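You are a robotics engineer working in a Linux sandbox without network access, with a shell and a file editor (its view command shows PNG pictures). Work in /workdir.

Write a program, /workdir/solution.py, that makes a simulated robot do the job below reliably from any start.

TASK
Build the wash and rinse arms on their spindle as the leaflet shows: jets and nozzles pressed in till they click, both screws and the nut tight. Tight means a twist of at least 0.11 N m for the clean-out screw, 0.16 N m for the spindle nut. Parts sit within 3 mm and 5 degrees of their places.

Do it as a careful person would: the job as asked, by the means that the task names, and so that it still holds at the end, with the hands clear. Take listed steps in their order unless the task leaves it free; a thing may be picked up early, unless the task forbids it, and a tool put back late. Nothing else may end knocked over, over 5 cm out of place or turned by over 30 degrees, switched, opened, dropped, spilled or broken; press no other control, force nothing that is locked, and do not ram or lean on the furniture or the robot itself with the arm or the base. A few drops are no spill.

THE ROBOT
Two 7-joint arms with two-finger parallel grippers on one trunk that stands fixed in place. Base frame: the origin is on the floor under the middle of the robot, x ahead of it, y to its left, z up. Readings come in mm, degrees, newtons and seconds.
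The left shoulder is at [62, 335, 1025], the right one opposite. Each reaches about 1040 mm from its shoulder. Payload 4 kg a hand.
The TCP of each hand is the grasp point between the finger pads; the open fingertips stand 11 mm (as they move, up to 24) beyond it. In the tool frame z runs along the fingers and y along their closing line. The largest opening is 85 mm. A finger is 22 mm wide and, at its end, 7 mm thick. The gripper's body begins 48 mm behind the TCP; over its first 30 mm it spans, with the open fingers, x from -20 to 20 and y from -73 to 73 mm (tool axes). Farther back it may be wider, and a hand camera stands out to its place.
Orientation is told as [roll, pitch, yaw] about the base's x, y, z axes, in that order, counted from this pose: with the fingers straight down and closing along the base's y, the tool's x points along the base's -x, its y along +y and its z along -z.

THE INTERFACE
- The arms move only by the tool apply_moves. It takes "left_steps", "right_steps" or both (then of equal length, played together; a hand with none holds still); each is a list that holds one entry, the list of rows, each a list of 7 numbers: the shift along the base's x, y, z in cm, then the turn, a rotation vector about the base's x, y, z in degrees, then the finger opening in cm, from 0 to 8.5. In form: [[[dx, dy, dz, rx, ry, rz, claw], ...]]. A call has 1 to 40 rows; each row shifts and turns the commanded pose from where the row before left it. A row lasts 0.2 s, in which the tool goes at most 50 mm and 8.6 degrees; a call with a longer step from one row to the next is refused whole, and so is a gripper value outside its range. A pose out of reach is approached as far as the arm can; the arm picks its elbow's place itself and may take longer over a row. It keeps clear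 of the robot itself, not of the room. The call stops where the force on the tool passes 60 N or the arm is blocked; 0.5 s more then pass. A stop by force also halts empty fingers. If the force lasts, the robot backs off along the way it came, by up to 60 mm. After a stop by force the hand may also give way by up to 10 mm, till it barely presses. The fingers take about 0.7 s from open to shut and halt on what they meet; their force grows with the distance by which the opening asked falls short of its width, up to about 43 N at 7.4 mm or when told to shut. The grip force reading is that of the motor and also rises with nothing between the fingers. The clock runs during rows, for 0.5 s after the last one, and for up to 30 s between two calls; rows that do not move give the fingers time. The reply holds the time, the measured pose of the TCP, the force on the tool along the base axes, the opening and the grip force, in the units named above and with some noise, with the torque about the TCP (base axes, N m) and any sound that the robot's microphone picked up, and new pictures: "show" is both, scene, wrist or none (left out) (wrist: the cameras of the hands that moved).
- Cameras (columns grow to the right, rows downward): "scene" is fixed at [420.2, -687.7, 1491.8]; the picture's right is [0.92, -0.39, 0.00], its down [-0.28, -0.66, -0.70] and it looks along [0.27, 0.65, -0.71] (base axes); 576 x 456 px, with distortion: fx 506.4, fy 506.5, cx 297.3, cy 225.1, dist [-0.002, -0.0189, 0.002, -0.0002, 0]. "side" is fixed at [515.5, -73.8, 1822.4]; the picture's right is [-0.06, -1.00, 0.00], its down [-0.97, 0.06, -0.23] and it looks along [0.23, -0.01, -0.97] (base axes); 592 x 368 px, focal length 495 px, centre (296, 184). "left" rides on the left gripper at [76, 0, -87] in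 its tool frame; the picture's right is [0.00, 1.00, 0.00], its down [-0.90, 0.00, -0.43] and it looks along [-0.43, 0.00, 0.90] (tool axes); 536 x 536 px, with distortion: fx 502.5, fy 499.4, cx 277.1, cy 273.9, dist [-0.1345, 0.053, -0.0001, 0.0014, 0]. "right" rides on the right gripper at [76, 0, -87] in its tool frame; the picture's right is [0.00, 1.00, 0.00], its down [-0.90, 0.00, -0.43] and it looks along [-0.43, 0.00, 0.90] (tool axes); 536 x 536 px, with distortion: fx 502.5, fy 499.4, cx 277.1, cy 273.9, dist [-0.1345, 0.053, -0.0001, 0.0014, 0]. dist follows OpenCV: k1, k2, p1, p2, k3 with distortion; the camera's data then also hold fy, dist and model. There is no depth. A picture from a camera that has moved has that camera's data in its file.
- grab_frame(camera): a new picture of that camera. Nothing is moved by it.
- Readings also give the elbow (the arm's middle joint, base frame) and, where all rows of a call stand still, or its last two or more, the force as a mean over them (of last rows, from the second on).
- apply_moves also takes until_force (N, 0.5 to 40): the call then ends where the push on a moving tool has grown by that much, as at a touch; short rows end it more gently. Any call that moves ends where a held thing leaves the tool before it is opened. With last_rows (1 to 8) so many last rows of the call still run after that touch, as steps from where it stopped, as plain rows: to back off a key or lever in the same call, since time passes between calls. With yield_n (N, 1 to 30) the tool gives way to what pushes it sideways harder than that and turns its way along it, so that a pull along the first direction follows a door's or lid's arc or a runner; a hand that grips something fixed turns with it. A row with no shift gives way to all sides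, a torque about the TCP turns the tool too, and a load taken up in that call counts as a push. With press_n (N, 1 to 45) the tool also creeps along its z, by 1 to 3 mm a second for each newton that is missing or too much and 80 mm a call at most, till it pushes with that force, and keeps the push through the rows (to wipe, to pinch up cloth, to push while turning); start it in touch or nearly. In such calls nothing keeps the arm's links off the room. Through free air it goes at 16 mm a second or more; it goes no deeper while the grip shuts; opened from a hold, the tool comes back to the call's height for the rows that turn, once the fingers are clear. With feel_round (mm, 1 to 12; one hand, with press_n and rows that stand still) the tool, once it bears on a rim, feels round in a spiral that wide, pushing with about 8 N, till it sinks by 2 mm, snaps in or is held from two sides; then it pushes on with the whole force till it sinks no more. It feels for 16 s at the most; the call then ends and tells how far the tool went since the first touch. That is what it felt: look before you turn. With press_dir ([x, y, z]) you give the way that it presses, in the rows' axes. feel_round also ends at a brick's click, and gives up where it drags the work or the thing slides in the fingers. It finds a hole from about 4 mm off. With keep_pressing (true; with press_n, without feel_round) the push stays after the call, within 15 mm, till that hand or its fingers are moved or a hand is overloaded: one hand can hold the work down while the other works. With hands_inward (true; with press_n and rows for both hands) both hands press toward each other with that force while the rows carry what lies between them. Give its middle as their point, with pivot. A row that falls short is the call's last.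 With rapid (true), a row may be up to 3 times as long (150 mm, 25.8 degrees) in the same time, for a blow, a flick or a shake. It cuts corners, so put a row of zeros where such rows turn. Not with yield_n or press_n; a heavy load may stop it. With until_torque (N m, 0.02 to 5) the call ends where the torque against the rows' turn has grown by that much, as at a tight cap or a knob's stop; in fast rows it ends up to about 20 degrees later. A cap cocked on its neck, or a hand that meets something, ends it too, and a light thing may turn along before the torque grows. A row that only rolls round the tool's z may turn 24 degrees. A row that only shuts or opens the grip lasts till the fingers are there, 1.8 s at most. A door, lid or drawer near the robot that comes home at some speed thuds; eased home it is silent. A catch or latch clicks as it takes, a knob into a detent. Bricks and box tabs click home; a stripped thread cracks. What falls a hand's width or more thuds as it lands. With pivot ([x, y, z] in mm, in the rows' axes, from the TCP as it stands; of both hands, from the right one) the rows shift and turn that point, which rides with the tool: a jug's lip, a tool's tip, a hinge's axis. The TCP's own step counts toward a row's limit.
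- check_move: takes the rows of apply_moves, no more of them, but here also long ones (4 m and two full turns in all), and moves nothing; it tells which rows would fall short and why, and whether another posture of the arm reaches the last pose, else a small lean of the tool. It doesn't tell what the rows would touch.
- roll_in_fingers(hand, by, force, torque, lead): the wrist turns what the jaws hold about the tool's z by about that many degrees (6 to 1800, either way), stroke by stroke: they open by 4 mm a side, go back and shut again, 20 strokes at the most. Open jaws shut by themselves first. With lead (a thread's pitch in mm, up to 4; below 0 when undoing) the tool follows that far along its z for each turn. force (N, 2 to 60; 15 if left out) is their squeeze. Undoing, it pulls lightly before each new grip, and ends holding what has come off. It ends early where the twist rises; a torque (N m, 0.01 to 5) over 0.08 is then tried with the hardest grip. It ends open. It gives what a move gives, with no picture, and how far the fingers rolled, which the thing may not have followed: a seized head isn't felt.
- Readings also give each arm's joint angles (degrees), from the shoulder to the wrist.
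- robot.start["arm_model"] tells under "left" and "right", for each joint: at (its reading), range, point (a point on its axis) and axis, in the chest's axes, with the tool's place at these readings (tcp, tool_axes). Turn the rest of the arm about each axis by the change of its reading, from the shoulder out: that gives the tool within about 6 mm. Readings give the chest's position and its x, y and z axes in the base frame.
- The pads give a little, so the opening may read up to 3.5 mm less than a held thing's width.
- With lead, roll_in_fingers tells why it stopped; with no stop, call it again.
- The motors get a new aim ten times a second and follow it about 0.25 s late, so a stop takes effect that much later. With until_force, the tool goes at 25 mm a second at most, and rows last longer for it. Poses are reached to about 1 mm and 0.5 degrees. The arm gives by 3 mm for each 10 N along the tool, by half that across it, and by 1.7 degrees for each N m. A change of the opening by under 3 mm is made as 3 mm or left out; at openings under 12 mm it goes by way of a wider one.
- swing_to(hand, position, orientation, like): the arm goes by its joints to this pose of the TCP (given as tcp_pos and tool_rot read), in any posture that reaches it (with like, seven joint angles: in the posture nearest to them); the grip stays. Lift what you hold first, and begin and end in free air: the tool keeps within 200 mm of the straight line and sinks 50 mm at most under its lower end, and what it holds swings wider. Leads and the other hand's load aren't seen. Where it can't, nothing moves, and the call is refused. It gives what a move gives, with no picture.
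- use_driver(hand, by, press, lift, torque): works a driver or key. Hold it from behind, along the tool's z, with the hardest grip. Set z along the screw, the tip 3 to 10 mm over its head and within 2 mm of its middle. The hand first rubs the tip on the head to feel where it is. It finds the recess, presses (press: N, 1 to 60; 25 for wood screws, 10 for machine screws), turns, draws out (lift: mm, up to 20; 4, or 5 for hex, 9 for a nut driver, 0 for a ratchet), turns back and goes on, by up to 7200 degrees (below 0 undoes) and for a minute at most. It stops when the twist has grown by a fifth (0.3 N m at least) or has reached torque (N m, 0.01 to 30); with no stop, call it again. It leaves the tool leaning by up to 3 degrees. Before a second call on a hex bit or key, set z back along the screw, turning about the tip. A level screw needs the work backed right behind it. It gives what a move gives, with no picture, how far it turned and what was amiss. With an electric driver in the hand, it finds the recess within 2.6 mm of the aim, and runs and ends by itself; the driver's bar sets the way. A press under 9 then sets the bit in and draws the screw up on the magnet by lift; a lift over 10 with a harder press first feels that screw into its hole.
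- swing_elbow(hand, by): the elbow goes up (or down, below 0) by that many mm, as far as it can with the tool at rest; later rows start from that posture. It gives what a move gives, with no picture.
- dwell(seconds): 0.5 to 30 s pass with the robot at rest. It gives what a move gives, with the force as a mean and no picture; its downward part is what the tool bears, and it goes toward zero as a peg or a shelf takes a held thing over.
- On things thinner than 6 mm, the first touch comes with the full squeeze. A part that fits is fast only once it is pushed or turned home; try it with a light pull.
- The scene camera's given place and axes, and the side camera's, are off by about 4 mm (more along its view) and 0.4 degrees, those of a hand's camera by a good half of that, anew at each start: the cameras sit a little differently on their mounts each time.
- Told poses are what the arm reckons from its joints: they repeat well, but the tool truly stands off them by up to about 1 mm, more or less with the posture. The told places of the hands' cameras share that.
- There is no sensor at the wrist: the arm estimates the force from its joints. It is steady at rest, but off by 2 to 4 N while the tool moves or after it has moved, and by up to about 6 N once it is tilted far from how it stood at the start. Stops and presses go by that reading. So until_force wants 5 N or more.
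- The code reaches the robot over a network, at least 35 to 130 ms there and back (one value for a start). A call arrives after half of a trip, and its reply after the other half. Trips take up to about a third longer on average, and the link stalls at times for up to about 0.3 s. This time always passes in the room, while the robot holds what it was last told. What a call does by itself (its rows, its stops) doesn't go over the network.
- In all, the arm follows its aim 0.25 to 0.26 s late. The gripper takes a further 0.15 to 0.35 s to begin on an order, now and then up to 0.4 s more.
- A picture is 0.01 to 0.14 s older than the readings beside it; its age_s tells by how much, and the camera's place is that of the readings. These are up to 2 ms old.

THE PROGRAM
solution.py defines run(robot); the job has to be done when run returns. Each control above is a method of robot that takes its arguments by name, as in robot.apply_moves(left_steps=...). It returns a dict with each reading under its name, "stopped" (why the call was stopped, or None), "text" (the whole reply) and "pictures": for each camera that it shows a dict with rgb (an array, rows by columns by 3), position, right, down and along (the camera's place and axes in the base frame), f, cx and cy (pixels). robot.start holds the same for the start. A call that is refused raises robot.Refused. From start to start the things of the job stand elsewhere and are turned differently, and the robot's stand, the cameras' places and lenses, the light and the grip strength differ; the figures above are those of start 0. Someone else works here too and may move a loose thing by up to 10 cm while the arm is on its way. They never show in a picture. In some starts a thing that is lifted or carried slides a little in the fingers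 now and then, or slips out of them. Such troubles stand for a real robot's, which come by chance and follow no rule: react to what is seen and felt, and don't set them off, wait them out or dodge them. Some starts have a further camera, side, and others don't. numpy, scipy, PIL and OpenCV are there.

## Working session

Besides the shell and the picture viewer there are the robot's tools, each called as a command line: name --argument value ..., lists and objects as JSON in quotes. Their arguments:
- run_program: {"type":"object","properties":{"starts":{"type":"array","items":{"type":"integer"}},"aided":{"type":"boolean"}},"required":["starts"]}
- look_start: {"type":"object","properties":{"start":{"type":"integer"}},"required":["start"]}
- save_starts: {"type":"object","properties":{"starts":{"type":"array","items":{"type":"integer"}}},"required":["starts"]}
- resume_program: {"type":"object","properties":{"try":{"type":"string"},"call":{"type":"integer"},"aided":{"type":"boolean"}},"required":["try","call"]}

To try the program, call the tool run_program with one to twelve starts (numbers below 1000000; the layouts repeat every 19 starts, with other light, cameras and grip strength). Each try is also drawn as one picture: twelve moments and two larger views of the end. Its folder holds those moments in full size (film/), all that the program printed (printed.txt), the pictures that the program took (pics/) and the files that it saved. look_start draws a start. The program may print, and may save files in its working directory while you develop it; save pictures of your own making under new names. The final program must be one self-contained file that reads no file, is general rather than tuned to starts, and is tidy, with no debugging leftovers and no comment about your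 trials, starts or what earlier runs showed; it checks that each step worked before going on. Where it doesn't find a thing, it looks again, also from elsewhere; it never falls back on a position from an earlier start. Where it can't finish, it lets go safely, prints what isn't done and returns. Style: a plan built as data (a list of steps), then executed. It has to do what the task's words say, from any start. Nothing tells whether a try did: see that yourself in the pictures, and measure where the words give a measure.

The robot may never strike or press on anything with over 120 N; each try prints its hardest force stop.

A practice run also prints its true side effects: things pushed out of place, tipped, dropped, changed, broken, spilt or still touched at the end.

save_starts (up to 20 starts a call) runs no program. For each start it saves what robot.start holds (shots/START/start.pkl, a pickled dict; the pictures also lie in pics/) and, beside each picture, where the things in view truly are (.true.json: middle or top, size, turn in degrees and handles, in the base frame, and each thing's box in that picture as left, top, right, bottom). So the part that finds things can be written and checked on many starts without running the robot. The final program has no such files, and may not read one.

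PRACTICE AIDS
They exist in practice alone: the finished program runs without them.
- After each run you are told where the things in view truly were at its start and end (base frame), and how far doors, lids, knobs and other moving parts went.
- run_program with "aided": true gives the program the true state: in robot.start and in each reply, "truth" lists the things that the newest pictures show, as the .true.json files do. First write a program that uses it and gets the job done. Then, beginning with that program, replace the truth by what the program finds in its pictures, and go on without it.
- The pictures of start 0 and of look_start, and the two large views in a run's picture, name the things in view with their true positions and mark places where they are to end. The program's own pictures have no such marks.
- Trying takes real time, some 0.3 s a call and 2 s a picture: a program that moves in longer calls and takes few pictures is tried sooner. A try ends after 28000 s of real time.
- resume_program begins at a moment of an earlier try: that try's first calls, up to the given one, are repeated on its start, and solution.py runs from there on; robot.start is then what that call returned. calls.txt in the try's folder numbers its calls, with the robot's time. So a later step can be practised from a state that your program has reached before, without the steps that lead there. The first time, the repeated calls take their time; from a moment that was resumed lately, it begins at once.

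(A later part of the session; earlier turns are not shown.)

```bash
cd /workdir && ls && wc -l src/*.py && cat src/motion.py
```

```text
build.py
dev.py
geo.py
lg.py
lib0.py
lib1.py
mont.py
pics
rect.py
runs
shots
solution.py
src
src_024
start0
summ.py
t1.py
t10.py
t2.py
t20.py
t21.py
t3.py
t4.py
t5.py
t6.py
t7.py
t8.py
t9.py
v
vt.py
x.py
y.py
   58 src/dbg.py
   21 src/e1.py
   41 src/e2.py
   25 src/e3.py
  573 src/job.py
  234 src/motion.py
  108 src/motion_v0.py
  133 src/parts.py
  129 src/stray0.py
   35 src/t11.py
   21 src/t12.py
  216 src/vision.py
 1594 total
import contextlib

import cv2
import numpy as np
from scipy.spatial.transform import Rotation

UP = np.array([0.0, 0.0, 1.0])
FINGERS_DOWN = np.diag([-1.0, 1.0, -1.0])
EASY_POSTURE = [0, 30, 0, 90, 0, 30, 0]
WRIST = 309.5          # from the TCP back to the wrist
LONGEST_SPAN = 720     # from the shoulder to the wrist
CAMERA = np.array([76.0, 0, -87])
ATTEMPTS = 6
CRUISE = 990           # with the TCP this high, hand and load clear the spindle


class Trouble(Exception):
    """A step did not work out, and may be tried again."""


class Moved(Trouble):
    """The stand, or something on it, is not where it was last seen."""


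class Lost(Trouble):
    """A loose part is neither in the fingers nor standing ready."""

    def __init__(self, hand, part, what):
        super().__init__(f'the {part.name} {what}')
        self.hand, self.part = hand, part
        hand.part = None


class Failure(Exception):
    """A step did not work out, and another attempt would not help."""


# ---------------------------------------------------------------- geometry

def heading(angle):
    """The level unit vector at this angle (degrees) from the base's x."""
    return np.array([np.cos(np.radians(angle)), np.sin(np.radians(angle)), 0.0])


def unit(vectors):
    return vectors / np.maximum(np.linalg.norm(vectors, axis=-1, keepdims=True), 1e-9)


def grid(xs, ys, zs=(0.0,)):
    return np.stack(np.meshgrid(xs, ys, zs), axis=-1).reshape(-1, 3)


def bearing(vector):
    return float(np.degrees(np.arctan2(vector[1], vector[0])))


def wrap(angle, period=360.0):
    return (angle + period / 2) % period - period / 2


def at_height(point, z):
    return np.array([point[0], point[1], z], float)


def gap(a, b):
    """The level distance of two points."""
    return float(np.hypot(a[0] - b[0], a[1] - b[1]))


def lean(azimuth, tilt):
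    """Tool axes with the fingers pointing down and, by tilt, toward azimuth; the camera rides on that side."""
    sin, cos = np.sin(np.radians(tilt)), np.cos(np.radians(tilt))
    x = heading(azimuth) * cos + UP * sin
    z = heading(azimuth) * sin - UP * cos
    return np.column_stack([x, np.cross(z, x), z])


def finger_end(width):
    """How far the fingertips stand beyond the TCP at this opening."""
    return float(np.interp(width, [0, 15, 24, 30, 44, 60, 72, 85], [24.3, 24.7, 24.5, 24.0, 22.4, 19.1, 15.8, 11.1]))


def toe(rot, width):
    """From the TCP to the lowest place between the fingertips, in the base's axes."""
    return rot @ np.array([-11.0 if rot[2, 0] > 0.05 else 0.0, 0.0, finger_end(width)])


def hand_points(width):
    """Points on the fingers, the body and the camera of a hand, in the tool's axes."""
    end = finger_end(width)
    fingers = [grid([-half, 0, half], np.outer([-1, 1], [width / 2, width / 2 + thick]).ravel(), [end - back])
               for back, half, thick in ((0, 11, 7), (10, 11, 8), (22, 11, 10), (35, 14, 17), (50, 18, 30))]
    return np.vstack([*fingers, grid([-20, 20], [-60, -30, 0, 30, 60], [-48, -78]),
                      grid([-42, 0, 42], [-42, 0, 42], [-100, -150, -210, -280]), CAMERA + grid([-24, 24], [-24, 0, 24], [-24, 12])])


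def clearance(points, posts):
    """How far each set of points stays clear of posts, which are rows of x, y, top and radius."""
    aside = np.linalg.norm(points[..., None, :2] - posts[:, :2], axis=-1) - posts[:, 3]
    return np.maximum(aside, points[..., None, 2] - posts[:, 2]).min(axis=(-2, -1))


# ---------------------------------------------------------------- the hands

class Hand:
    """One arm: moves through waypoints, keeps track of the commanded pose and of what it holds."""

    def __init__(self, robot, side):
        self.robot, self.side = robot, side
        self.shoulder = np.array(robot.start['chest position']) + [62, 335 if side == 'left' else -335, 0]
        self.clicked = False
        self.read(robot.start)
        self.aim, self.aim_rot = self.pos, self.rot
        self.opening = self.width
        self.camera_shift = np.zeros(3)
        self.part, self.hold, self.origin = None, np.zeros(3), None

    def read(self, reply):
        self.reply = reply
        self.pos = np.array(reply[self.side + '_tcp_pos'], float)
        turn = Rotation.from_euler('xyz', reply[self.side + '_tool_rot'], degrees=True)
        self.rot = turn.as_matrix() @ FINGERS_DOWN
        self.force = np.array(reply[self.side + '_ft_force'], float)
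        self.width = reply[self.side + '_grip_width']
        self.stopped = reply.get('stopped')
        self.short = 'out of reach' in reply['text']
        self.listen(reply)

    def listen(self, reply):
        self.clicked |= any('snap' in line or 'click' in line for line in reply['text'].splitlines() if 'heard' in line)

    def call(self, control, **arguments):
        """Use one of the robot's own routines; it leaves the commanded pose where the tool is."""
        self.read(getattr(self.robot, control)(hand=self.side, **arguments))
        self.aim, self.aim_rot = self.pos, self.rot

    def swing(self, pos, rot):
        angles = Rotation.from_matrix(rot @ FINGERS_DOWN).as_euler('xyz', degrees=True)
        self.call('swing_to', position=pos.tolist(), orientation=angles.tolist(), like=EASY_POSTURE)

    def steps(self, rows):
        claw = float(np.clip(self.opening, 0, 85)) / 10
        return {self.side + '_steps': [[[*(float(v) / 10 for v in row[:3]), *(float(v) for v in row[3:]), claw] for row in rows]]}

    def play(self, rows, **options):
        self.read(self.robot.apply_moves(**self.steps(rows), **options))
        if self.part and 'left the tool' in (self.stopped or ''):
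            self.aim, self.aim_rot = self.pos, self.rot
            raise Lost(self, self.part, 'has slipped out of the fingers')

    def can_follow(self, poses):
        """Whether the arm gets through these poses of (TCP place, tool axes)."""
        poses = [(self.aim, self.aim_rot), *poses]
        rows = [np.concatenate([goal - pos, Rotation.from_matrix(goal_rot @ rot.T).as_rotvec(degrees=True)])
                for (pos, rot), (goal, goal_rot) in zip(poses, poses[1:])]
        text = self.robot.check_move(**self.steps(rows))['text']
        log('CHECK', text[:300].replace('\n', '|'))  #D
        return 'short' not in text and 'out of reach' not in text

    def move(self, *legs, opening=None, **options):
        """Go through legs of (TCP place, tool axes or None, mm a row). True if it came to the end."""
        if opening is not None:
            self.opening = opening
        rows, pos, rot = [], self.aim, self.aim_rot
        for goal, goal_rot, step in legs:
            goal_rot = rot if goal_rot is None else goal_rot
            shift, turn = goal - pos, Rotation.from_matrix(goal_rot @ rot.T).as_rotvec(degrees=True)
            count = int(max(1, np.ceil(np.linalg.norm(shift) / step), np.ceil(np.linalg.norm(turn) / 8.4)))
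            rows += [np.concatenate([shift, turn]) / count] * count
            pos, rot = goal, goal_rot
        rows = rows or [np.zeros(6)]
        while rows:
            batch, rows = rows[:40], rows[40:]
            self.play(batch, **options)
            if self.stopped or self.short:
                self.aim, self.aim_rot = self.pos, self.rot
                return False
        miss = self.pos - pos
        twist = Rotation.from_matrix(self.rot @ rot.T).as_rotvec()
        trust = 0.3 if np.linalg.norm(miss) < 2.5 else 1.0
        if np.abs(self.force).max() > 7:
            trust = 0.0
        self.aim, self.aim_rot = pos + trust * miss, Rotation.from_rotvec(trust * twist).as_matrix() @ rot
        return True

    def go(self, *legs, opening=None):
        """The same through free air, where a stop is a trouble."""
        if not self.move(*legs, opening=opening):
            raise Trouble(f'the {self.side} hand did not get through ({self.stopped or "out of reach"})')

    def span(self, pos, rot):
        """The distance from the shoulder to the wrist in this pose."""
        return np.linalg.norm(pos - rot[:, 2] * WRIST - self.shoulder, axis=-1)

    def within_reach(self, pos, rot):
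        """This place, drawn in toward the shoulder as far as need be."""
        while self.span(pos, rot) > LONGEST_SPAN:
            pos = pos - 4 * heading(bearing(pos - rot[:, 2] * WRIST - self.shoulder))
        return pos

    def travel(self, pos, rot, opening=None):
        """Go up, across above everything on the table, and down."""
        if opening not in (None, self.opening) and self.aim[2] < 830:
            self.go((at_height(self.aim, 850), None, 25))
        legs = []
        if gap(self.aim, pos) > 60:
            if self.aim[2] < CRUISE:
                legs.append((self.within_reach(at_height(self.aim, CRUISE), self.aim_rot), None, 40))
            legs.append((self.within_reach(at_height(pos, max(pos[2], CRUISE)), rot), rot, 45))
        self.go(*legs, (pos, rot, 35), opening=opening)

    def settle(self, pos, rot, tolerance):
        """Go to a pose and mend what is left of the miss."""
        self.go((pos, rot, 6))
        for _ in range(3):
            if gap(self.pos, pos) <= tolerance:
                break
            self.aim = self.aim + 0.5 * (self.pos - self.aim)
            self.go((pos, rot, 6))

    def look(self):
        reply = self.robot.grab_frame(camera=self.side)
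        self.listen(reply)
        return View(reply['pictures'][self.side], self)

    def held_top(self):
        """Where the middle of the held part's top is."""
        return self.pos + self.rot @ self.hold

    def carrying(self, top, rot=None):
        """The TCP's place that has the held part's top there."""
        return top - (self.aim_rot if rot is None else rot) @ self.hold
```

```bash
cd /workdir && cat src/vision.py
```

```text
# ---------------------------------------------------------------- seeing

# Hue and its spread, least and most saturation, darkest and lightest value (the table's is 1).
TINTS = {'red': (0, 22, 0.4, 1, 0.1, 9), 'brass': (38, 25, 0.22, 1, 0.1, 9), 'green': (135, 40, 0.15, 1, 0.1, 9),
         'blue': (214, 20, 0.18, 1, 0.1, 9), 'black': (0, 180, 0, 0.24, 0, 0.75), 'pale': (0, 180, 0, 0.2, 0.55, 9),
         'purple': (270, 28, 0.18, 1, 0.1, 9)}


def circle(diameter, z=0.0, x=0.0, count=32):
    """Edge marks of a level circle: rows of a point and the direction across the edge."""
    angles = np.linspace(0, 2 * np.pi, count, endpoint=False)
    across = np.column_stack([np.cos(angles), np.sin(angles), 0 * angles])
    return np.hstack([across * diameter / 2 + [x, 0, z], across])


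def line(start, end, across, count):
    """Edge marks of a straight edge."""
    return np.hstack([np.linspace(start, end, count), np.tile(across, (count, 1))])


def turned(marks, rot):
    return np.hstack([marks[:, :3] @ rot.T, marks[:, 3:] @ rot.T])


def spin(angle):
    return Rotation.from_euler('z', angle, degrees=True).as_matrix()


class View:
    """A picture of a hand's camera, with the hand's pose at that moment."""

    def __init__(self, picture, hand):
        self.rgb = picture['rgb'].astype(np.float32)
        self.tcp, self.rot, self.width = hand.pos, hand.rot, hand.width
        self.load = (hand.held_top(), hand.part.diameter / 2) if hand.part else None
        self.eye = np.array(picture['position'], float) + hand.rot @ hand.camera_shift
        self.axes = np.array([picture['right'], picture['down'], picture['along']], float)
        self.lens = np.array([[picture['f'], 0, picture['cx']], [0, picture.get('fy', picture['f']), picture['cy']], [0, 0, 1]])
        self.dist = np.array(picture.get('dist', [0] * 5), float)
        self.tones = np.log(self.rgb + 25)

    def project(self, points):
        local = (points - self.eye).astype(np.float32) @ self.axes.T.astype(np.float32)
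        depth = np.maximum(local[..., 2], 1)
        x, y = np.clip(local[..., 0] / depth, -1, 1), np.clip(local[..., 1] / depth, -1, 1)
        k1, k2, p1, p2, k3 = (float(k) for k in self.dist)
        square = x * x + y * y
        gain = 1 + square * (k1 + square * (k2 + square * k3))
        column = x * gain + 2 * p1 * x * y + p2 * (square + 2 * x * x)
        row = y * gain + 2 * p2 * x * y + p1 * (square + 2 * y * y)
        (fx, _, cx), (_, fy, cy) = self.lens[:2].tolist()
        return column * fx + cx, row * fy + cy

    def on_level(self, pixels, z):
        """Where the rays through these pixels meet the height z."""
        flat = cv2.undistortPoints(np.array(pixels, float).reshape(-1, 1, 2), self.lens, self.dist)[:, 0]
        rays = np.column_stack([flat, np.ones(len(flat))]) @ self.axes
        return self.eye + rays * ((z - self.eye[2]) / rays[:, 2:])

    def sample(self, image, points):
        return cv2.remap(image, *self.project(points), cv2.INTER_LINEAR, borderMode=cv2.BORDER_REPLICATE)

    def in_sight(self, points):
        """Which points lie in the picture, and not behind the fingers or what they hold."""
        column, row = self.project(points)
        seen = (column > 3) & (row > 3) & (column < self.rgb.shape[1] - 4) & (row < self.rgb.shape[0] - 4)
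        eye, local = (self.eye - self.tcp) @ self.rot, (points - self.tcp) @ self.rot
        for x in (12.0, 6.0, 0.0, -6.0, -12.0):
            part = (x - eye[0]) / np.minimum(local[..., 0] - eye[0], -1e-3)
            crossing = eye + part[..., None] * (local - eye)
            behind = finger_end(self.width) + 1 - crossing[..., 2]
            aside = np.abs(crossing[..., 1]) - self.width / 2
            seen &= ~((part < 1.02) & (behind > 0) & (aside > -1.0) & (aside < 9 + behind))
        if self.load:
            top, radius = self.load
            crossing = self.eye + (points - self.eye) * (top[2] - self.eye[2]) / (points[..., 2:] - self.eye[2])
            seen &= (points[..., 2] > top[2] - 8) | (np.linalg.norm(crossing - top, axis=-1) > radius + 1)
        return seen

    def edge_scores(self, marks, places, angle, width):
        """How well the marks, turned by angle and set at each of the places, lie on edges: 0 to 1."""
        marks = turned(marks, spin(angle))
        pixel = np.linalg.norm(places.mean(axis=0) - self.eye) / self.lens[0, 0]
        width = max(width, 0.8 * pixel)
        tones = cv2.GaussianBlur(self.tones, (0, 0), max(0.6, 0.5 * width / pixel))
        scores = []
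        for batch in np.array_split(places, len(places) // 4000 + 1):
            points = batch[:, None] + marks[:, :3]
            step = self.sample(tones, points + width * marks[:, 3:]) - self.sample(tones, points - width * marks[:, 3:])
            contrast = np.sqrt((step ** 2).sum(axis=2))
            scores.append((contrast / (contrast + 0.4)).mean(axis=1))
        return np.concatenate(scores)

    def fit(self, marks, place, angle=0.0, reach=4.0, swing=0.0, rise=0.0, step=0.7, hide=True):
        """Shift and turn the marks till they lie on the picture's edges. Gives the place, the angle and a score."""
        place = np.array(place, float)
        if hide:
            marks = marks[self.in_sight(place + marks[:, :3] @ spin(angle).T)]
        if len(marks) < 12:
            return place, angle, 0.0
        degrees = np.degrees(1 / np.linalg.norm(marks[:, :2], axis=1).max())
        spans = np.array([reach, reach, rise, swing / degrees])
        while True:
            x, y, z, turns = (step * np.arange(-count, count + 1) for count in np.ceil(spans / step))
            places = place + grid(x, y, z)
            angles = angle + turns * degrees
            scores = np.array([self.edge_scores(marks, places, a, step) for a in angles])
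            best = np.unravel_index(scores.argmax(), scores.shape)
            place, angle = places[best[1]], angles[best[0]]
            if step < 0.1:
                return place, float(angle), float(scores.max())
            spans, step = np.minimum(spans, 1.2 * step), step * 0.4

    def tinted(self, tint, points):
        """Which of these points show the named colour."""
        hsv = cv2.cvtColor(self.rgb / 255, cv2.COLOR_RGB2HSV)
        greys = self.rgb[(hsv[..., 1] < 0.2) & (hsv[..., 2] > np.median(hsv[..., 2]) * 0.8)]
        white = np.median(greys, axis=0) if len(greys) > 500 else np.full(3, 190, np.float32)
        hue, saturation, value = cv2.split(cv2.cvtColor(self.rgb / white, cv2.COLOR_RGB2HSV))
        middle, spread, least, most, darkest, lightest = TINTS[tint]
        match = (np.abs(wrap(hue - middle)) <= spread) & (saturation >= least) & (saturation * value <= most * (value + 0.1))
        match = (match & (value >= darkest) & (value <= lightest)).astype(np.float32)
        flat = points.reshape(-1, points.shape[-2], 3)
        samples = [self.sample(match, batch) for batch in np.array_split(flat, len(flat) // 20000 + 1)]
        return np.concatenate(samples).reshape(points.shape[:-1]) > 0.5

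    def search(self, part, z, on_mat):
        """All the upright parts of this kind whose tops are at height z, as (place, angle, score), best first."""
        offsets = np.arange(-230, 231, 1.5)
        places = self.on_level([self.lens[:2, 2]], z)[0] + grid(offsets, offsets)
        places = places[self.in_sight(places)]
        if len(places):
            places = places[self.tinted(part.tint, places[:, None] + part.face).mean(axis=1) >= part.share]
        if len(places) and on_mat:
            border = circle(part.diameter + 18, MAT - z, count=16)[:, :3]
            places = places[self.tinted('purple', places[:, None] + border).mean(axis=1) >= 0.3]
        if not len(places):
            return []
        scores, found = self.edge_scores(part.rims, places, 0, 1.2), []
        for _ in range(12):
            place = places[scores.argmax()]
            if scores.max() < 0.15:
                break
            scores[np.linalg.norm(places - place, axis=1) < 24] = 0
            if part.outline is None:
                found.append(self.fit(part.rims, place, reach=1.5))
            elif len(found) < 4:
                place, angle, _ = self.fit(part.marks, place, reach=1.5, swing=90, step=1.5)
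                found.append(self.fit(part.marks, place, angle, reach=1.5, swing=1))
        return sorted((item for item in found if item[2] >= part.clear), key=lambda item: -item[2])

    def blobs(self, part, known):
        """Places low over the table where something of this part's colour and size shows, apart from the known ones."""
        offsets, z = np.arange(-260, 261, 1.5), TABLE + 6 + part.diameter / 2
        places = (self.on_level([self.lens[:2, 2]], z)[0] + grid(offsets, offsets)).reshape(len(offsets), -1, 3)
        shown = self.tinted(part.tint, places)
        for point, radius in known:
            shown &= np.linalg.norm(places - self.eye - (point - self.eye) * (z - self.eye[2]) / (point[2] - self.eye[2]), axis=-1) > radius
        size = part.diameter / 1.5
        strength = cv2.GaussianBlur(shown * 1.0, (0, 0), 0.3 * size) - cv2.GaussianBlur(shown * 1.0, (0, 0), size)
        peaks = (strength == cv2.dilate(strength, np.ones((int(1.5 * size),) * 2))) & (strength > part.blob) & self.in_sight(places)
        return [place for place in places[peaks] if self.fit(circle(part.diameter), place, reach=part.diameter / 5, step=1.0)[2] > 0.2]

    def foreground(self):
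        """How surely each pixel shows something other than the ground round it or a shadow on that: 0 to 1."""
        ground = cv2.medianBlur(self.rgb.astype(np.uint8), 91).astype(np.float32) + 1
        shade = np.clip(self.rgb.sum(axis=2, keepdims=True) / ground.sum(axis=2, keepdims=True), 0.55, 1.1)
        change = cv2.GaussianBlur(self.tones - np.log(ground * shade + 25), (0, 0), 0.7)
        return np.clip(np.linalg.norm(change, axis=2) / 0.2 - 0.6, 0, 1)


def locate(views, part, place):
    """Fit a round part, lying any way, to several pictures. Gives the middle of its head, its axis and an edge score."""
    masks = [view.foreground() for view in views]
    size = part.diameter / 16

    def best(axis, places, width):
        edges = cover = 0
        for view, mask in zip(views, masks):
            toward = unit(view.eye - place)
            edges = edges + view.edge_scores(part.sketch(axis, toward), places, 0, width)
            cover = cover + (view.sample(mask, places[:, None] + part.shadow(axis, toward)) - 0.6).sum(axis=1) / 60
        scores = edges + cover * part.contrast
        return scores.max(), places[scores.argmax()], axis, edges[scores.argmax()] / len(views)

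    def refine(found):
        for step in (1.0, 0.6, 0.35, 0.2):
            _, middle, axis, _ = found
            side = unit(np.cross(axis, [0.1, 0.01, 1]))
            places = middle + grid(*[step * size * np.arange(-2, 3)] * 3)
            found = max((best(unit(axis + 0.16 * step * (a * side + b * np.cross(axis, side))), places, 0.8 * step * size)
                         for a in (-1, 0, 1) for b in (-1, 0, 1)), key=lambda item: item[0])
        return found

    axes = [lean(turn, tilt)[:, 2] for tilt in np.arange(0, 91 if part.two_sided else 181, 22.5)
            for turn in np.linspace(0, 360, int(16 * np.sin(np.radians(tilt))) + 1, endpoint=False)]
    shifts = grid(*[np.arange(-3, 4) * 1.7 * size] * 2, np.arange(0, 19, 3.0))
    rough = sorted((best(axis, at_height(place, TABLE + part.depth(axis)) + shifts, 1.2 * size) for axis in axes), key=lambda item: -item[0])
    starts = []
    for found in rough:
        if all(found[2] @ start[2] < 0.8 for start in starts):
            starts.append(found)
    return max(map(refine, starts[:3]), key=lambda item: item[0])[1:]


def pad_marks(width):
    """The outlines of both finger pads, in the tool's axes."""
    end, marks = finger_end(width), []
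    for side in (-1, 1):
        face, back = side * width / 2, side * (width / 2 + 1.4)
        marks += [line([-7, face, end], [7, face, end], [0, 1, 0], 14),
                  line([-10.7, face, end - 4], [-10.7, face, end - 16], [0, 1, 0], 10),
                  line([11, back, end - 4], [11, back, end - 30], [0, 1, 0], 14),
                  line([9.6, face, end - 1.4], [9.6, back, end - 1.4], [0.7, 0, 0.7], 6)]
    return np.vstack(marks)
```

```bash
cd /workdir && cat src/parts.py && cat src/dbg.py && cat build.py && cat src/e3.py
```

```text
# ---------------------------------------------------------------- the kit

def bar_marks(length, width, z, hub, holes):
    """Edge marks of an arm's bar along x, with its holes given as (radius, diameter)."""
    marks = []
    for end in (-1, 1):
        marks += [line([end * (hub / 2 + 6), side * width / 2, z], [end * (length / 2 - 3), side * width / 2, z], [0, 1, 0], 16)
                  for side in (-1, 1)]
        marks += [line([end * length / 2, -width / 3, z], [end * length / 2, width / 3, z], [1, 0, 0], 4)]
        marks += [circle(diameter, z, end * radius, 8) for radius, diameter in holes]
    return np.vstack(marks)


def plate_marks(length, width, z):
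    marks = []
    for side in (-1, 1):
        marks += [line([16 - length / 2, side * width / 2, z], [length / 2 - 16, side * width / 2, z], [0, 1, 0], 30),
                  line([side * length / 2, 16 - width / 2, z], [side * length / 2, width / 2 - 16, z], [1, 0, 0], 22)]
    return np.vstack(marks)


class Part:
    """One kind of part. Depths count down from its top.

    top: the height of its top where it lies ready; seated: the same once it is fitted.
    rims: (diameter, depth) of the round edges that show from above; face: diameters at which its tint shows,
    on at least this share of the points; clear: the least score of a find.
    grip: how deep the fingers take it; tilt: how far the hand leans meanwhile.
    profile: (depth, diameter) at the corners of its side; bore: the same for its hole's mouth.
    An axis points from the top to the foot, and such places count from the middle of the head.
    """

    def __init__(self, name, tint, diameter, height, top, seated, rims, face, grip=0.0, tilt=35,
                 share=0.6, clear=0.33, outline=None, profile=None, bore=(0, 0), **more):
        self.name, self.tint, self.diameter, self.height, self.top, self.seated = name, tint, diameter, height, top, seated
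        self.rims = np.vstack([circle(size, -depth) for size, depth in rims])
        self.face = np.vstack([circle(size, count=10)[:, :3] for size in face])
        self.grip, self.tilt, self.share, self.clear, self.outline = grip, tilt, share, clear, outline
        self.marks = self.rims if outline is None else np.vstack([self.rims, outline])
        self.profile, self.bore = np.array(profile or [(0, diameter), (height, diameter)], float), bore
        self.middle = self.profile[self.profile[:, 1] == diameter, 0].mean()
        self.two_sided = profile is None and bore[0] == 0
        self.blob = 0.15 if self.two_sided else 0.3
        self.contrast = {'brass': 1.0, 'black': 0.1, 'pale': 0.1}.get(tint, 0.4)
        self.__dict__.update(more)

    def depth(self, axis):
        """How far its lowest point lies under the middle of its head."""
        return float(np.max((self.middle - self.profile[:, 0]) * axis[2] + self.profile[:, 1] / 2 * np.hypot(*axis[:2])))

    def contains(self, axis, points):
        along = points @ axis
        radius = np.linalg.norm(points - along[..., None] * axis, axis=-1)
        inside = radius < np.interp(along + self.middle, self.profile[:, 0], self.profile[:, 1] / 2, 0, 0) - 0.05
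        return inside & (radius > self.two_sided * self.bore[1] / 2)

    def sketch(self, axis, toward):
        """Marks on the edges that show to an eye in that direction."""
        side = unit(np.cross(axis, toward + 1e-4))
        points, tangents = [], []
        for depth, diameter in [*self.profile, self.bore]:
            angles = np.linspace(0, 2 * np.pi, int(30 * diameter / self.diameter), endpoint=False)[:, None]
            outward = np.cos(angles) * side + np.sin(angles) * np.cross(axis, side)
            points.append(axis * (depth - self.middle) + outward * diameter / 2)
            tangents.append(np.cross(axis, outward))
        depths = np.arange(1, self.height, self.diameter / 12)[:, None]
        for way in (-0.5, 0.5):
            points.append(axis * (depths - self.middle) + way * side * np.interp(depths, *self.profile.T))
            tangents.append(axis + 0 * depths)
        points, tangents = np.vstack(points), np.vstack(tangents)
        hidden = self.contains(axis, points[:, None] + np.outer([0.5, 1.5, 3, 5, 8, 12, 17], toward)).any(axis=1)
        return np.hstack([points, unit(np.cross(tangents, toward))])[~hidden]

    def shadow(self, axis, toward):
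        """Points that fill its outline for an eye in that direction."""
        steps = np.arange(-12, 13) * self.diameter / 10
        side = unit(np.cross(toward, [0, 1, 0]))
        points = grid(steps, steps) @ np.array([side, np.cross(toward, side), toward])
        return points[self.contains(axis, points[:, None] + np.outer(steps, toward)).any(axis=1)]


TABLE, MAT = 740, 748
SPINDLE_TIP = 900
TIP_MARKS = np.vstack([circle(8), circle(9.8, -1), circle(13.4, -16), circle(16, -17)])

STAND = Part('spindle stand', 'pale', 52, 46, 786, 786, [(52, 0), (64, 30)], [100], clear=0.27,
             outline=plate_marks(180, 130, -36))
THRUST_WASHER = Part('thrust washer', 'red', 42, 9, 757, 795, [(41.8, 0), (19, 0)], [30], grip=7.5, bore=(0, 19))
BUSH = Part('bearing bush', 'brass', 24, 34, 782, 829, [(23.6, 0.5), (17.6, 1)], [21], grip=20, share=0.3, bore=(0, 17.6))
SPACER = Part('arm spacer', 'black', 28, 22, 770, 851, [(27.8, 0), (18.8, 0)], [23.5], grip=16, bore=(0, 18.8))
TOP_WASHER = Part('top washer', 'green', 30, 8, 756, 883, [(29.6, 0), (19, 0)], [24.5], grip=6.5, bore=(0, 19))
NUT = Part('spindle nut', 'pale', 34, 24, 772, 908, [(33.6, 0)], [8, 18, 28], grip=15, share=0.9, bore=(24, 11), pitch=1.5)
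WASH_ARM = Part('wash arm', 'pale', 44, 33, 781, 828, [(43.8, 0), (27.4, 0)], [36], grip=13, skew=25, bar=823, breadth=30, dip=0.065,
                outline=bar_marks(280, 30, -5, 44, [(44, 11), (72, 11), (100, 11), (126, 16)]))
RINSE_ARM = Part('rinse arm', 'pale', 32, 24, 772, 875, [(31.6, 0), (16.6, 1.5)], [26], grip=16, skew=15, bar=872, breadth=18, dip=0.015,
                 outline=bar_marks(250, 18, -3, 32, [(58, 8), (112, 8)]))
SCREW = Part('clean-out screw', 'black', 26, 33, 781, 843, [(24, 0), (26, 1.5)], [8, 18], grip=14, tilt=15, share=0.9, clear=0.2,
             profile=[(0, 24), (1.5, 26), (24, 26), (24, 14), (32, 14), (33, 12)],
             arm=WASH_ARM, free=7, hole=np.vstack([circle(16.5), circle(14.5, -1)]), pitch=2.0)
JET = Part('wash jet', 'blue', 16, 21, 769, 834, [(3.2, 0), (12, 0), (16, 2)], [8, 13], grip=9.5, tilt=25, clear=0.27,
           profile=[(0, 12), (2, 16), (13, 16), (13, 9), (19.5, 9), (21, 6.5)], bore=(0, 3.2),
           arm=WASH_ARM, free=9, hole=np.vstack([circle(11.5), circle(9.5, -1)]))
NOZZLE = Part('rinse nozzle', 'brass', 14, 20, 768, 884, [(3.2, 0), (10, 0), (13.8, 3)], [7, 12], grip=10.5, tilt=20, share=0.15,
              profile=[(0, 10), (2.5, 14), (14, 14), (14, 6), (19, 6), (20, 4.5)], bore=(0, 3.2),
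              arm=RINSE_ARM, free=2, hole=np.vstack([circle(8.5), circle(7.3, -0.6)]))

KITS = {'left': (THRUST_WASHER, BUSH, WASH_ARM, SPACER, RINSE_ARM, TOP_WASHER, NUT), 'right': (SCREW, JET, NOZZLE)}


# ---------------------------------------------------------------- standing a part up

def grips(hand, part, middle, axis, floor, posts):
    """The ways to take a part across its head, as (cost, TCP place, tool axes), cheapest first."""
    end, found = finger_end(part.diameter), []
    points = np.vstack([hand_points(part.diameter + 8), hand_points(part.diameter)[:12]])
    holds = grid(np.arange(-7.5, 8, 1.5), [0], end - np.array([1.5, 3, 4.5, 7]))
    for azimuth in bearing(axis) + np.arange(0, 360, 15):
        for tilt in range(5, 65, 5):
            z = lean(azimuth, tilt)[:, 2]
            across = np.cross(axis, z)
            if np.linalg.norm(across) < 0.05 or abs(unit(across)[2]) > 0.3:
                continue
            for y in (unit(across), -unit(across)):
                rot = np.column_stack([np.cross(y, z), y, z])
                places = middle - axis * (part.profile[-1, 1] < part.diameter) * 1.5 - holds @ rot.T
                clouds = places[:, None] + points @ rot.T
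                fine = (clouds[..., 2].min(axis=1) > floor + 0.8) & (clouds[:, -24 - 12:-24, 2].min(axis=1) > floor) & (hand.span(places, rot) < LONGEST_SPAN)
                if fine.any():
                    costs = (2 * np.maximum(3 - clearance(clouds[fine], posts), 0) + 15 * abs(y[2])
                             + 0.25 * np.abs(holds[fine, 0]) + 6 / (end - holds[fine, 2]))
                    found += [(cost, place, rot) for cost, place in zip(costs, places[fine]) if cost < 16]
    return sorted(found, key=lambda item: item[0])


# ---- development only
import pickle, time, json
_log = open('log.txt', 'w', buffering=1)
def log(*a): print(*a, file=_log)
class Spy:
    def __init__(s, robot):
        s._r = robot; s.start = robot.start; s.Refused = robot.Refused; s.n = 0; s.tag = ''; s.t0 = time.time(); s.truth = robot.start.get('truth'); s.last = robot.start; s.known = {}
        s.note(s.truth)
    def note(s, truth):
        for t in truth or []: s.known[t['name']] = t
    def __getattr__(s, name):
        def f(**kw):
            r = getattr(s._r, name)(**kw); s.n += 1
            if r.get('truth') is not None: s.truth = r['truth']; s.note(s.truth)
            if name != 'grab_frame' and name != 'check_move': s.last = r
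            sides = [kw['hand']] if 'hand' in kw else [k[:-6] for k in kw if k.endswith('_steps')]
            opt = {k: (np.round(v, 1).tolist() if not isinstance(v, (str, float, int)) else v) for k, v in kw.items() if not k.endswith('_steps') and k not in ('hand', 'show', 'like')}
            rows = [len(kw[k][0]) for k in kw if k.endswith('_steps')]
            skip = ('joint angles', 'elbow', 'chest', 'tcp_pos', 'tool_rot', 'ft_force', 'torque:', 'grip_width', 'gripper_force', 'clock', 'joints allow', 'mean force', 'stopped', 'stops so far')
            if name not in ('grab_frame', 'check_move'):
                for h in sides:
                    log(f" {s.n} {h[0]} {name[:4] if name != 'apply_moves' else rows[0]} {opt or ''} {r[h+'_tcp_pos']} {r[h+'_tool_rot']} F{r[h+'_ft_force']} Tz{r[h+'_torque'][2]} w{r[h+'_grip_width']} t{r['clock']}/{time.time()-s.t0:.0f}",
                          '|'.join(l[:120] for l in r['text'].split('\n') if not any(k in l[:32] for k in skip)), ('STOP ' + r['stopped'][-70:][:50] if 'as much as was asked' not in r['stopped'] else 'TOUCH') if r['stopped'] else '')
            for cam, p in (r.get('pictures') or {}).items():
                q = dict(p); q['png'] = cv2.imencode('.png', q.pop('rgb')[..., ::-1])[1].tobytes()
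                q['state'] = {k: v for k, v in s.last.items() if k not in ('pictures', 'truth', 'arm_model')}; q['truth'] = r.get('truth'); q['cam'] = cam
                pickle.dump(q, open(f'p{s.n:03d}_{cam[0]}_{s.tag}.pkl', 'wb'))
            return r
        return f
    def show(s, *names, near=None):
        for n in names:
            ts = [t for t in s.truth or [] if n in t['name']]
            if near is not None and ts: ts = [min(ts, key=lambda t: gap(t['centre'], near))]
            for t in ts: log('    TRUE', t['name'], t['centre'], t['yaw'], t['tilt'], t['foot_top_z'])
    def restore(s, job):
        job.spindle, job.plate = np.array(STATE['spindle']), STATE['plate']
        job.angles = {a: STATE['angles'][a.name] for a in (WASH_ARM, RINSE_ARM) if a.name in STATE['angles']}
        for h, d in zip((job.left, job.right), STATE['hands']):
            h.aim, h.aim_rot, h.camera_shift, h.hold = (np.array(d[k]) for k in ('aim', 'aim_rot', 'camera_shift', 'hold'))
            h.opening = d['opening']; h.part = next((p for p in globals().values() if isinstance(p, Part) and p.name == d['part']), None)
        s.n = STATE['n']
        job.steadied, job.spot = STATE.get('steadied', False), None if STATE.get('spot') is None else np.array(STATE['spot'])
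        for h, d in zip((job.left, job.right), STATE['hands']):
            h.clicked = d.get('clicked', False); h.origin = d.get('origin') and tuple(np.array(o) for o in d['origin'])
    def save(s, job, label, **extra):
        state = dict(n=s.n, steadied=job.steadied, spot=None if job.spot is None else job.spot.tolist(), spindle=None if job.spindle is None else job.spindle.tolist(), plate=job.plate, angles={a.name: float(v) for a, v in job.angles.items()},
                     hands=[dict({k: getattr(h, k).tolist() for k in ('aim', 'aim_rot', 'camera_shift', 'hold')}, opening=float(h.opening), clicked=bool(h.clicked), origin=h.origin and [o.tolist() for o in h.origin], part=h.part and h.part.name) for h in (job.left, job.right)],
                     **{k: np.array(v).tolist() for k, v in extra.items()})
        json.dump(state, open(f'state{label}.json', 'w'))
    def skip(s, job, number, name):
        fresh = s.start['clock'] < 1
        if (number < FIRST and not fresh) or number > LAST + 1: return True
        if number == FIRST and STATE and not fresh: s.restore(job)
        s.save(job, f'{number:02d}')
        log(f'=== {number} {name} call {s.n} t={s.last["clock"]}')
        return number > LAST
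"""python build.py dev [first last [run]] | final"""
import sys,json,re
src=lambda n: open(f'src/{n}.py').read()
body=src('motion')+src('vision')+src('parts')
if sys.argv[1]=='dev':
    first,last=(int(a) for a in sys.argv[2:4]) if len(sys.argv)>2 else (0,99)
    state=json.load(open(f'runs/{sys.argv[4]}/state{first:02d}.json')) if len(sys.argv)>4 else None
    text=body+f'FIRST, LAST, STATE = {first}, {last}, {state!r}\n'+src('dbg')+src('job')
    if state: print('resume at call',state['n'])
elif sys.argv[1]=='exp':
    state=json.load(open(f'runs/{sys.argv[3]}/state{sys.argv[4]}.json')) if len(sys.argv)>3 else None
    text=body+f'FIRST, LAST, STATE = 0, 99, {state!r}\n'+src('dbg')+src('job')+'\n'+src(sys.argv[2])+'''

def run(robot):
    robot = Spy(robot); job = Job(robot); STATE and robot.restore(job); experiment(robot, job)
'''
    if state: print('resume at call',state['n'])
else:
    text=''.join(l for l in (body+src('job')).splitlines(True) if not l.rstrip().endswith('#D'))
compile(text,'solution.py','exec'); open('solution.py','w').write(text)
def experiment(robot, job):
    rng = np.random.default_rng(int(abs(robot.start['left_tcp_pos'][0] * 10)))
    job.wake()
    for hand, parts in ((job.right, [NOZZLE, JET, SCREW, JET, NOZZLE, JET, NOZZLE, SCREW]), (job.left, [THRUST_WASHER, BUSH, WASH_ARM, SPACER, RINSE_ARM, TOP_WASHER, NUT])):
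        for part in parts:
            try:
                job.take(hand, part)
                h = rng.uniform(-20, 110)
                hand.go((hand.aim + UP * h, None, 40))
                hand.part = None
                log('DROP', part.name, round(h + 45), hand.origin[0].round())
                hand.go(opening=part.diameter + 8)
            except Trouble as t:
                log('TROUBLE', t); hand.part = None
        sign = 1 if hand is job.left else -1
        mat = np.array([720, 260 if sign > 0 else -340, 748.])
        robot.tag = 'hunt'
        for off in ([0, 0, 0], [0, 220, 0], [0, -220, 0], [180, 0, 0]):
            try: job.overlook(hand, mat + off, 1130, bearing(mat + off - hand.shoulder))
            except Trouble as t: log('TROUBLE', t)
        job.park(hand)
    robot.tag = 'scene'
    robot.grab_frame(camera='scene')
    robot.show('')
    robot.save(job, '50')
```

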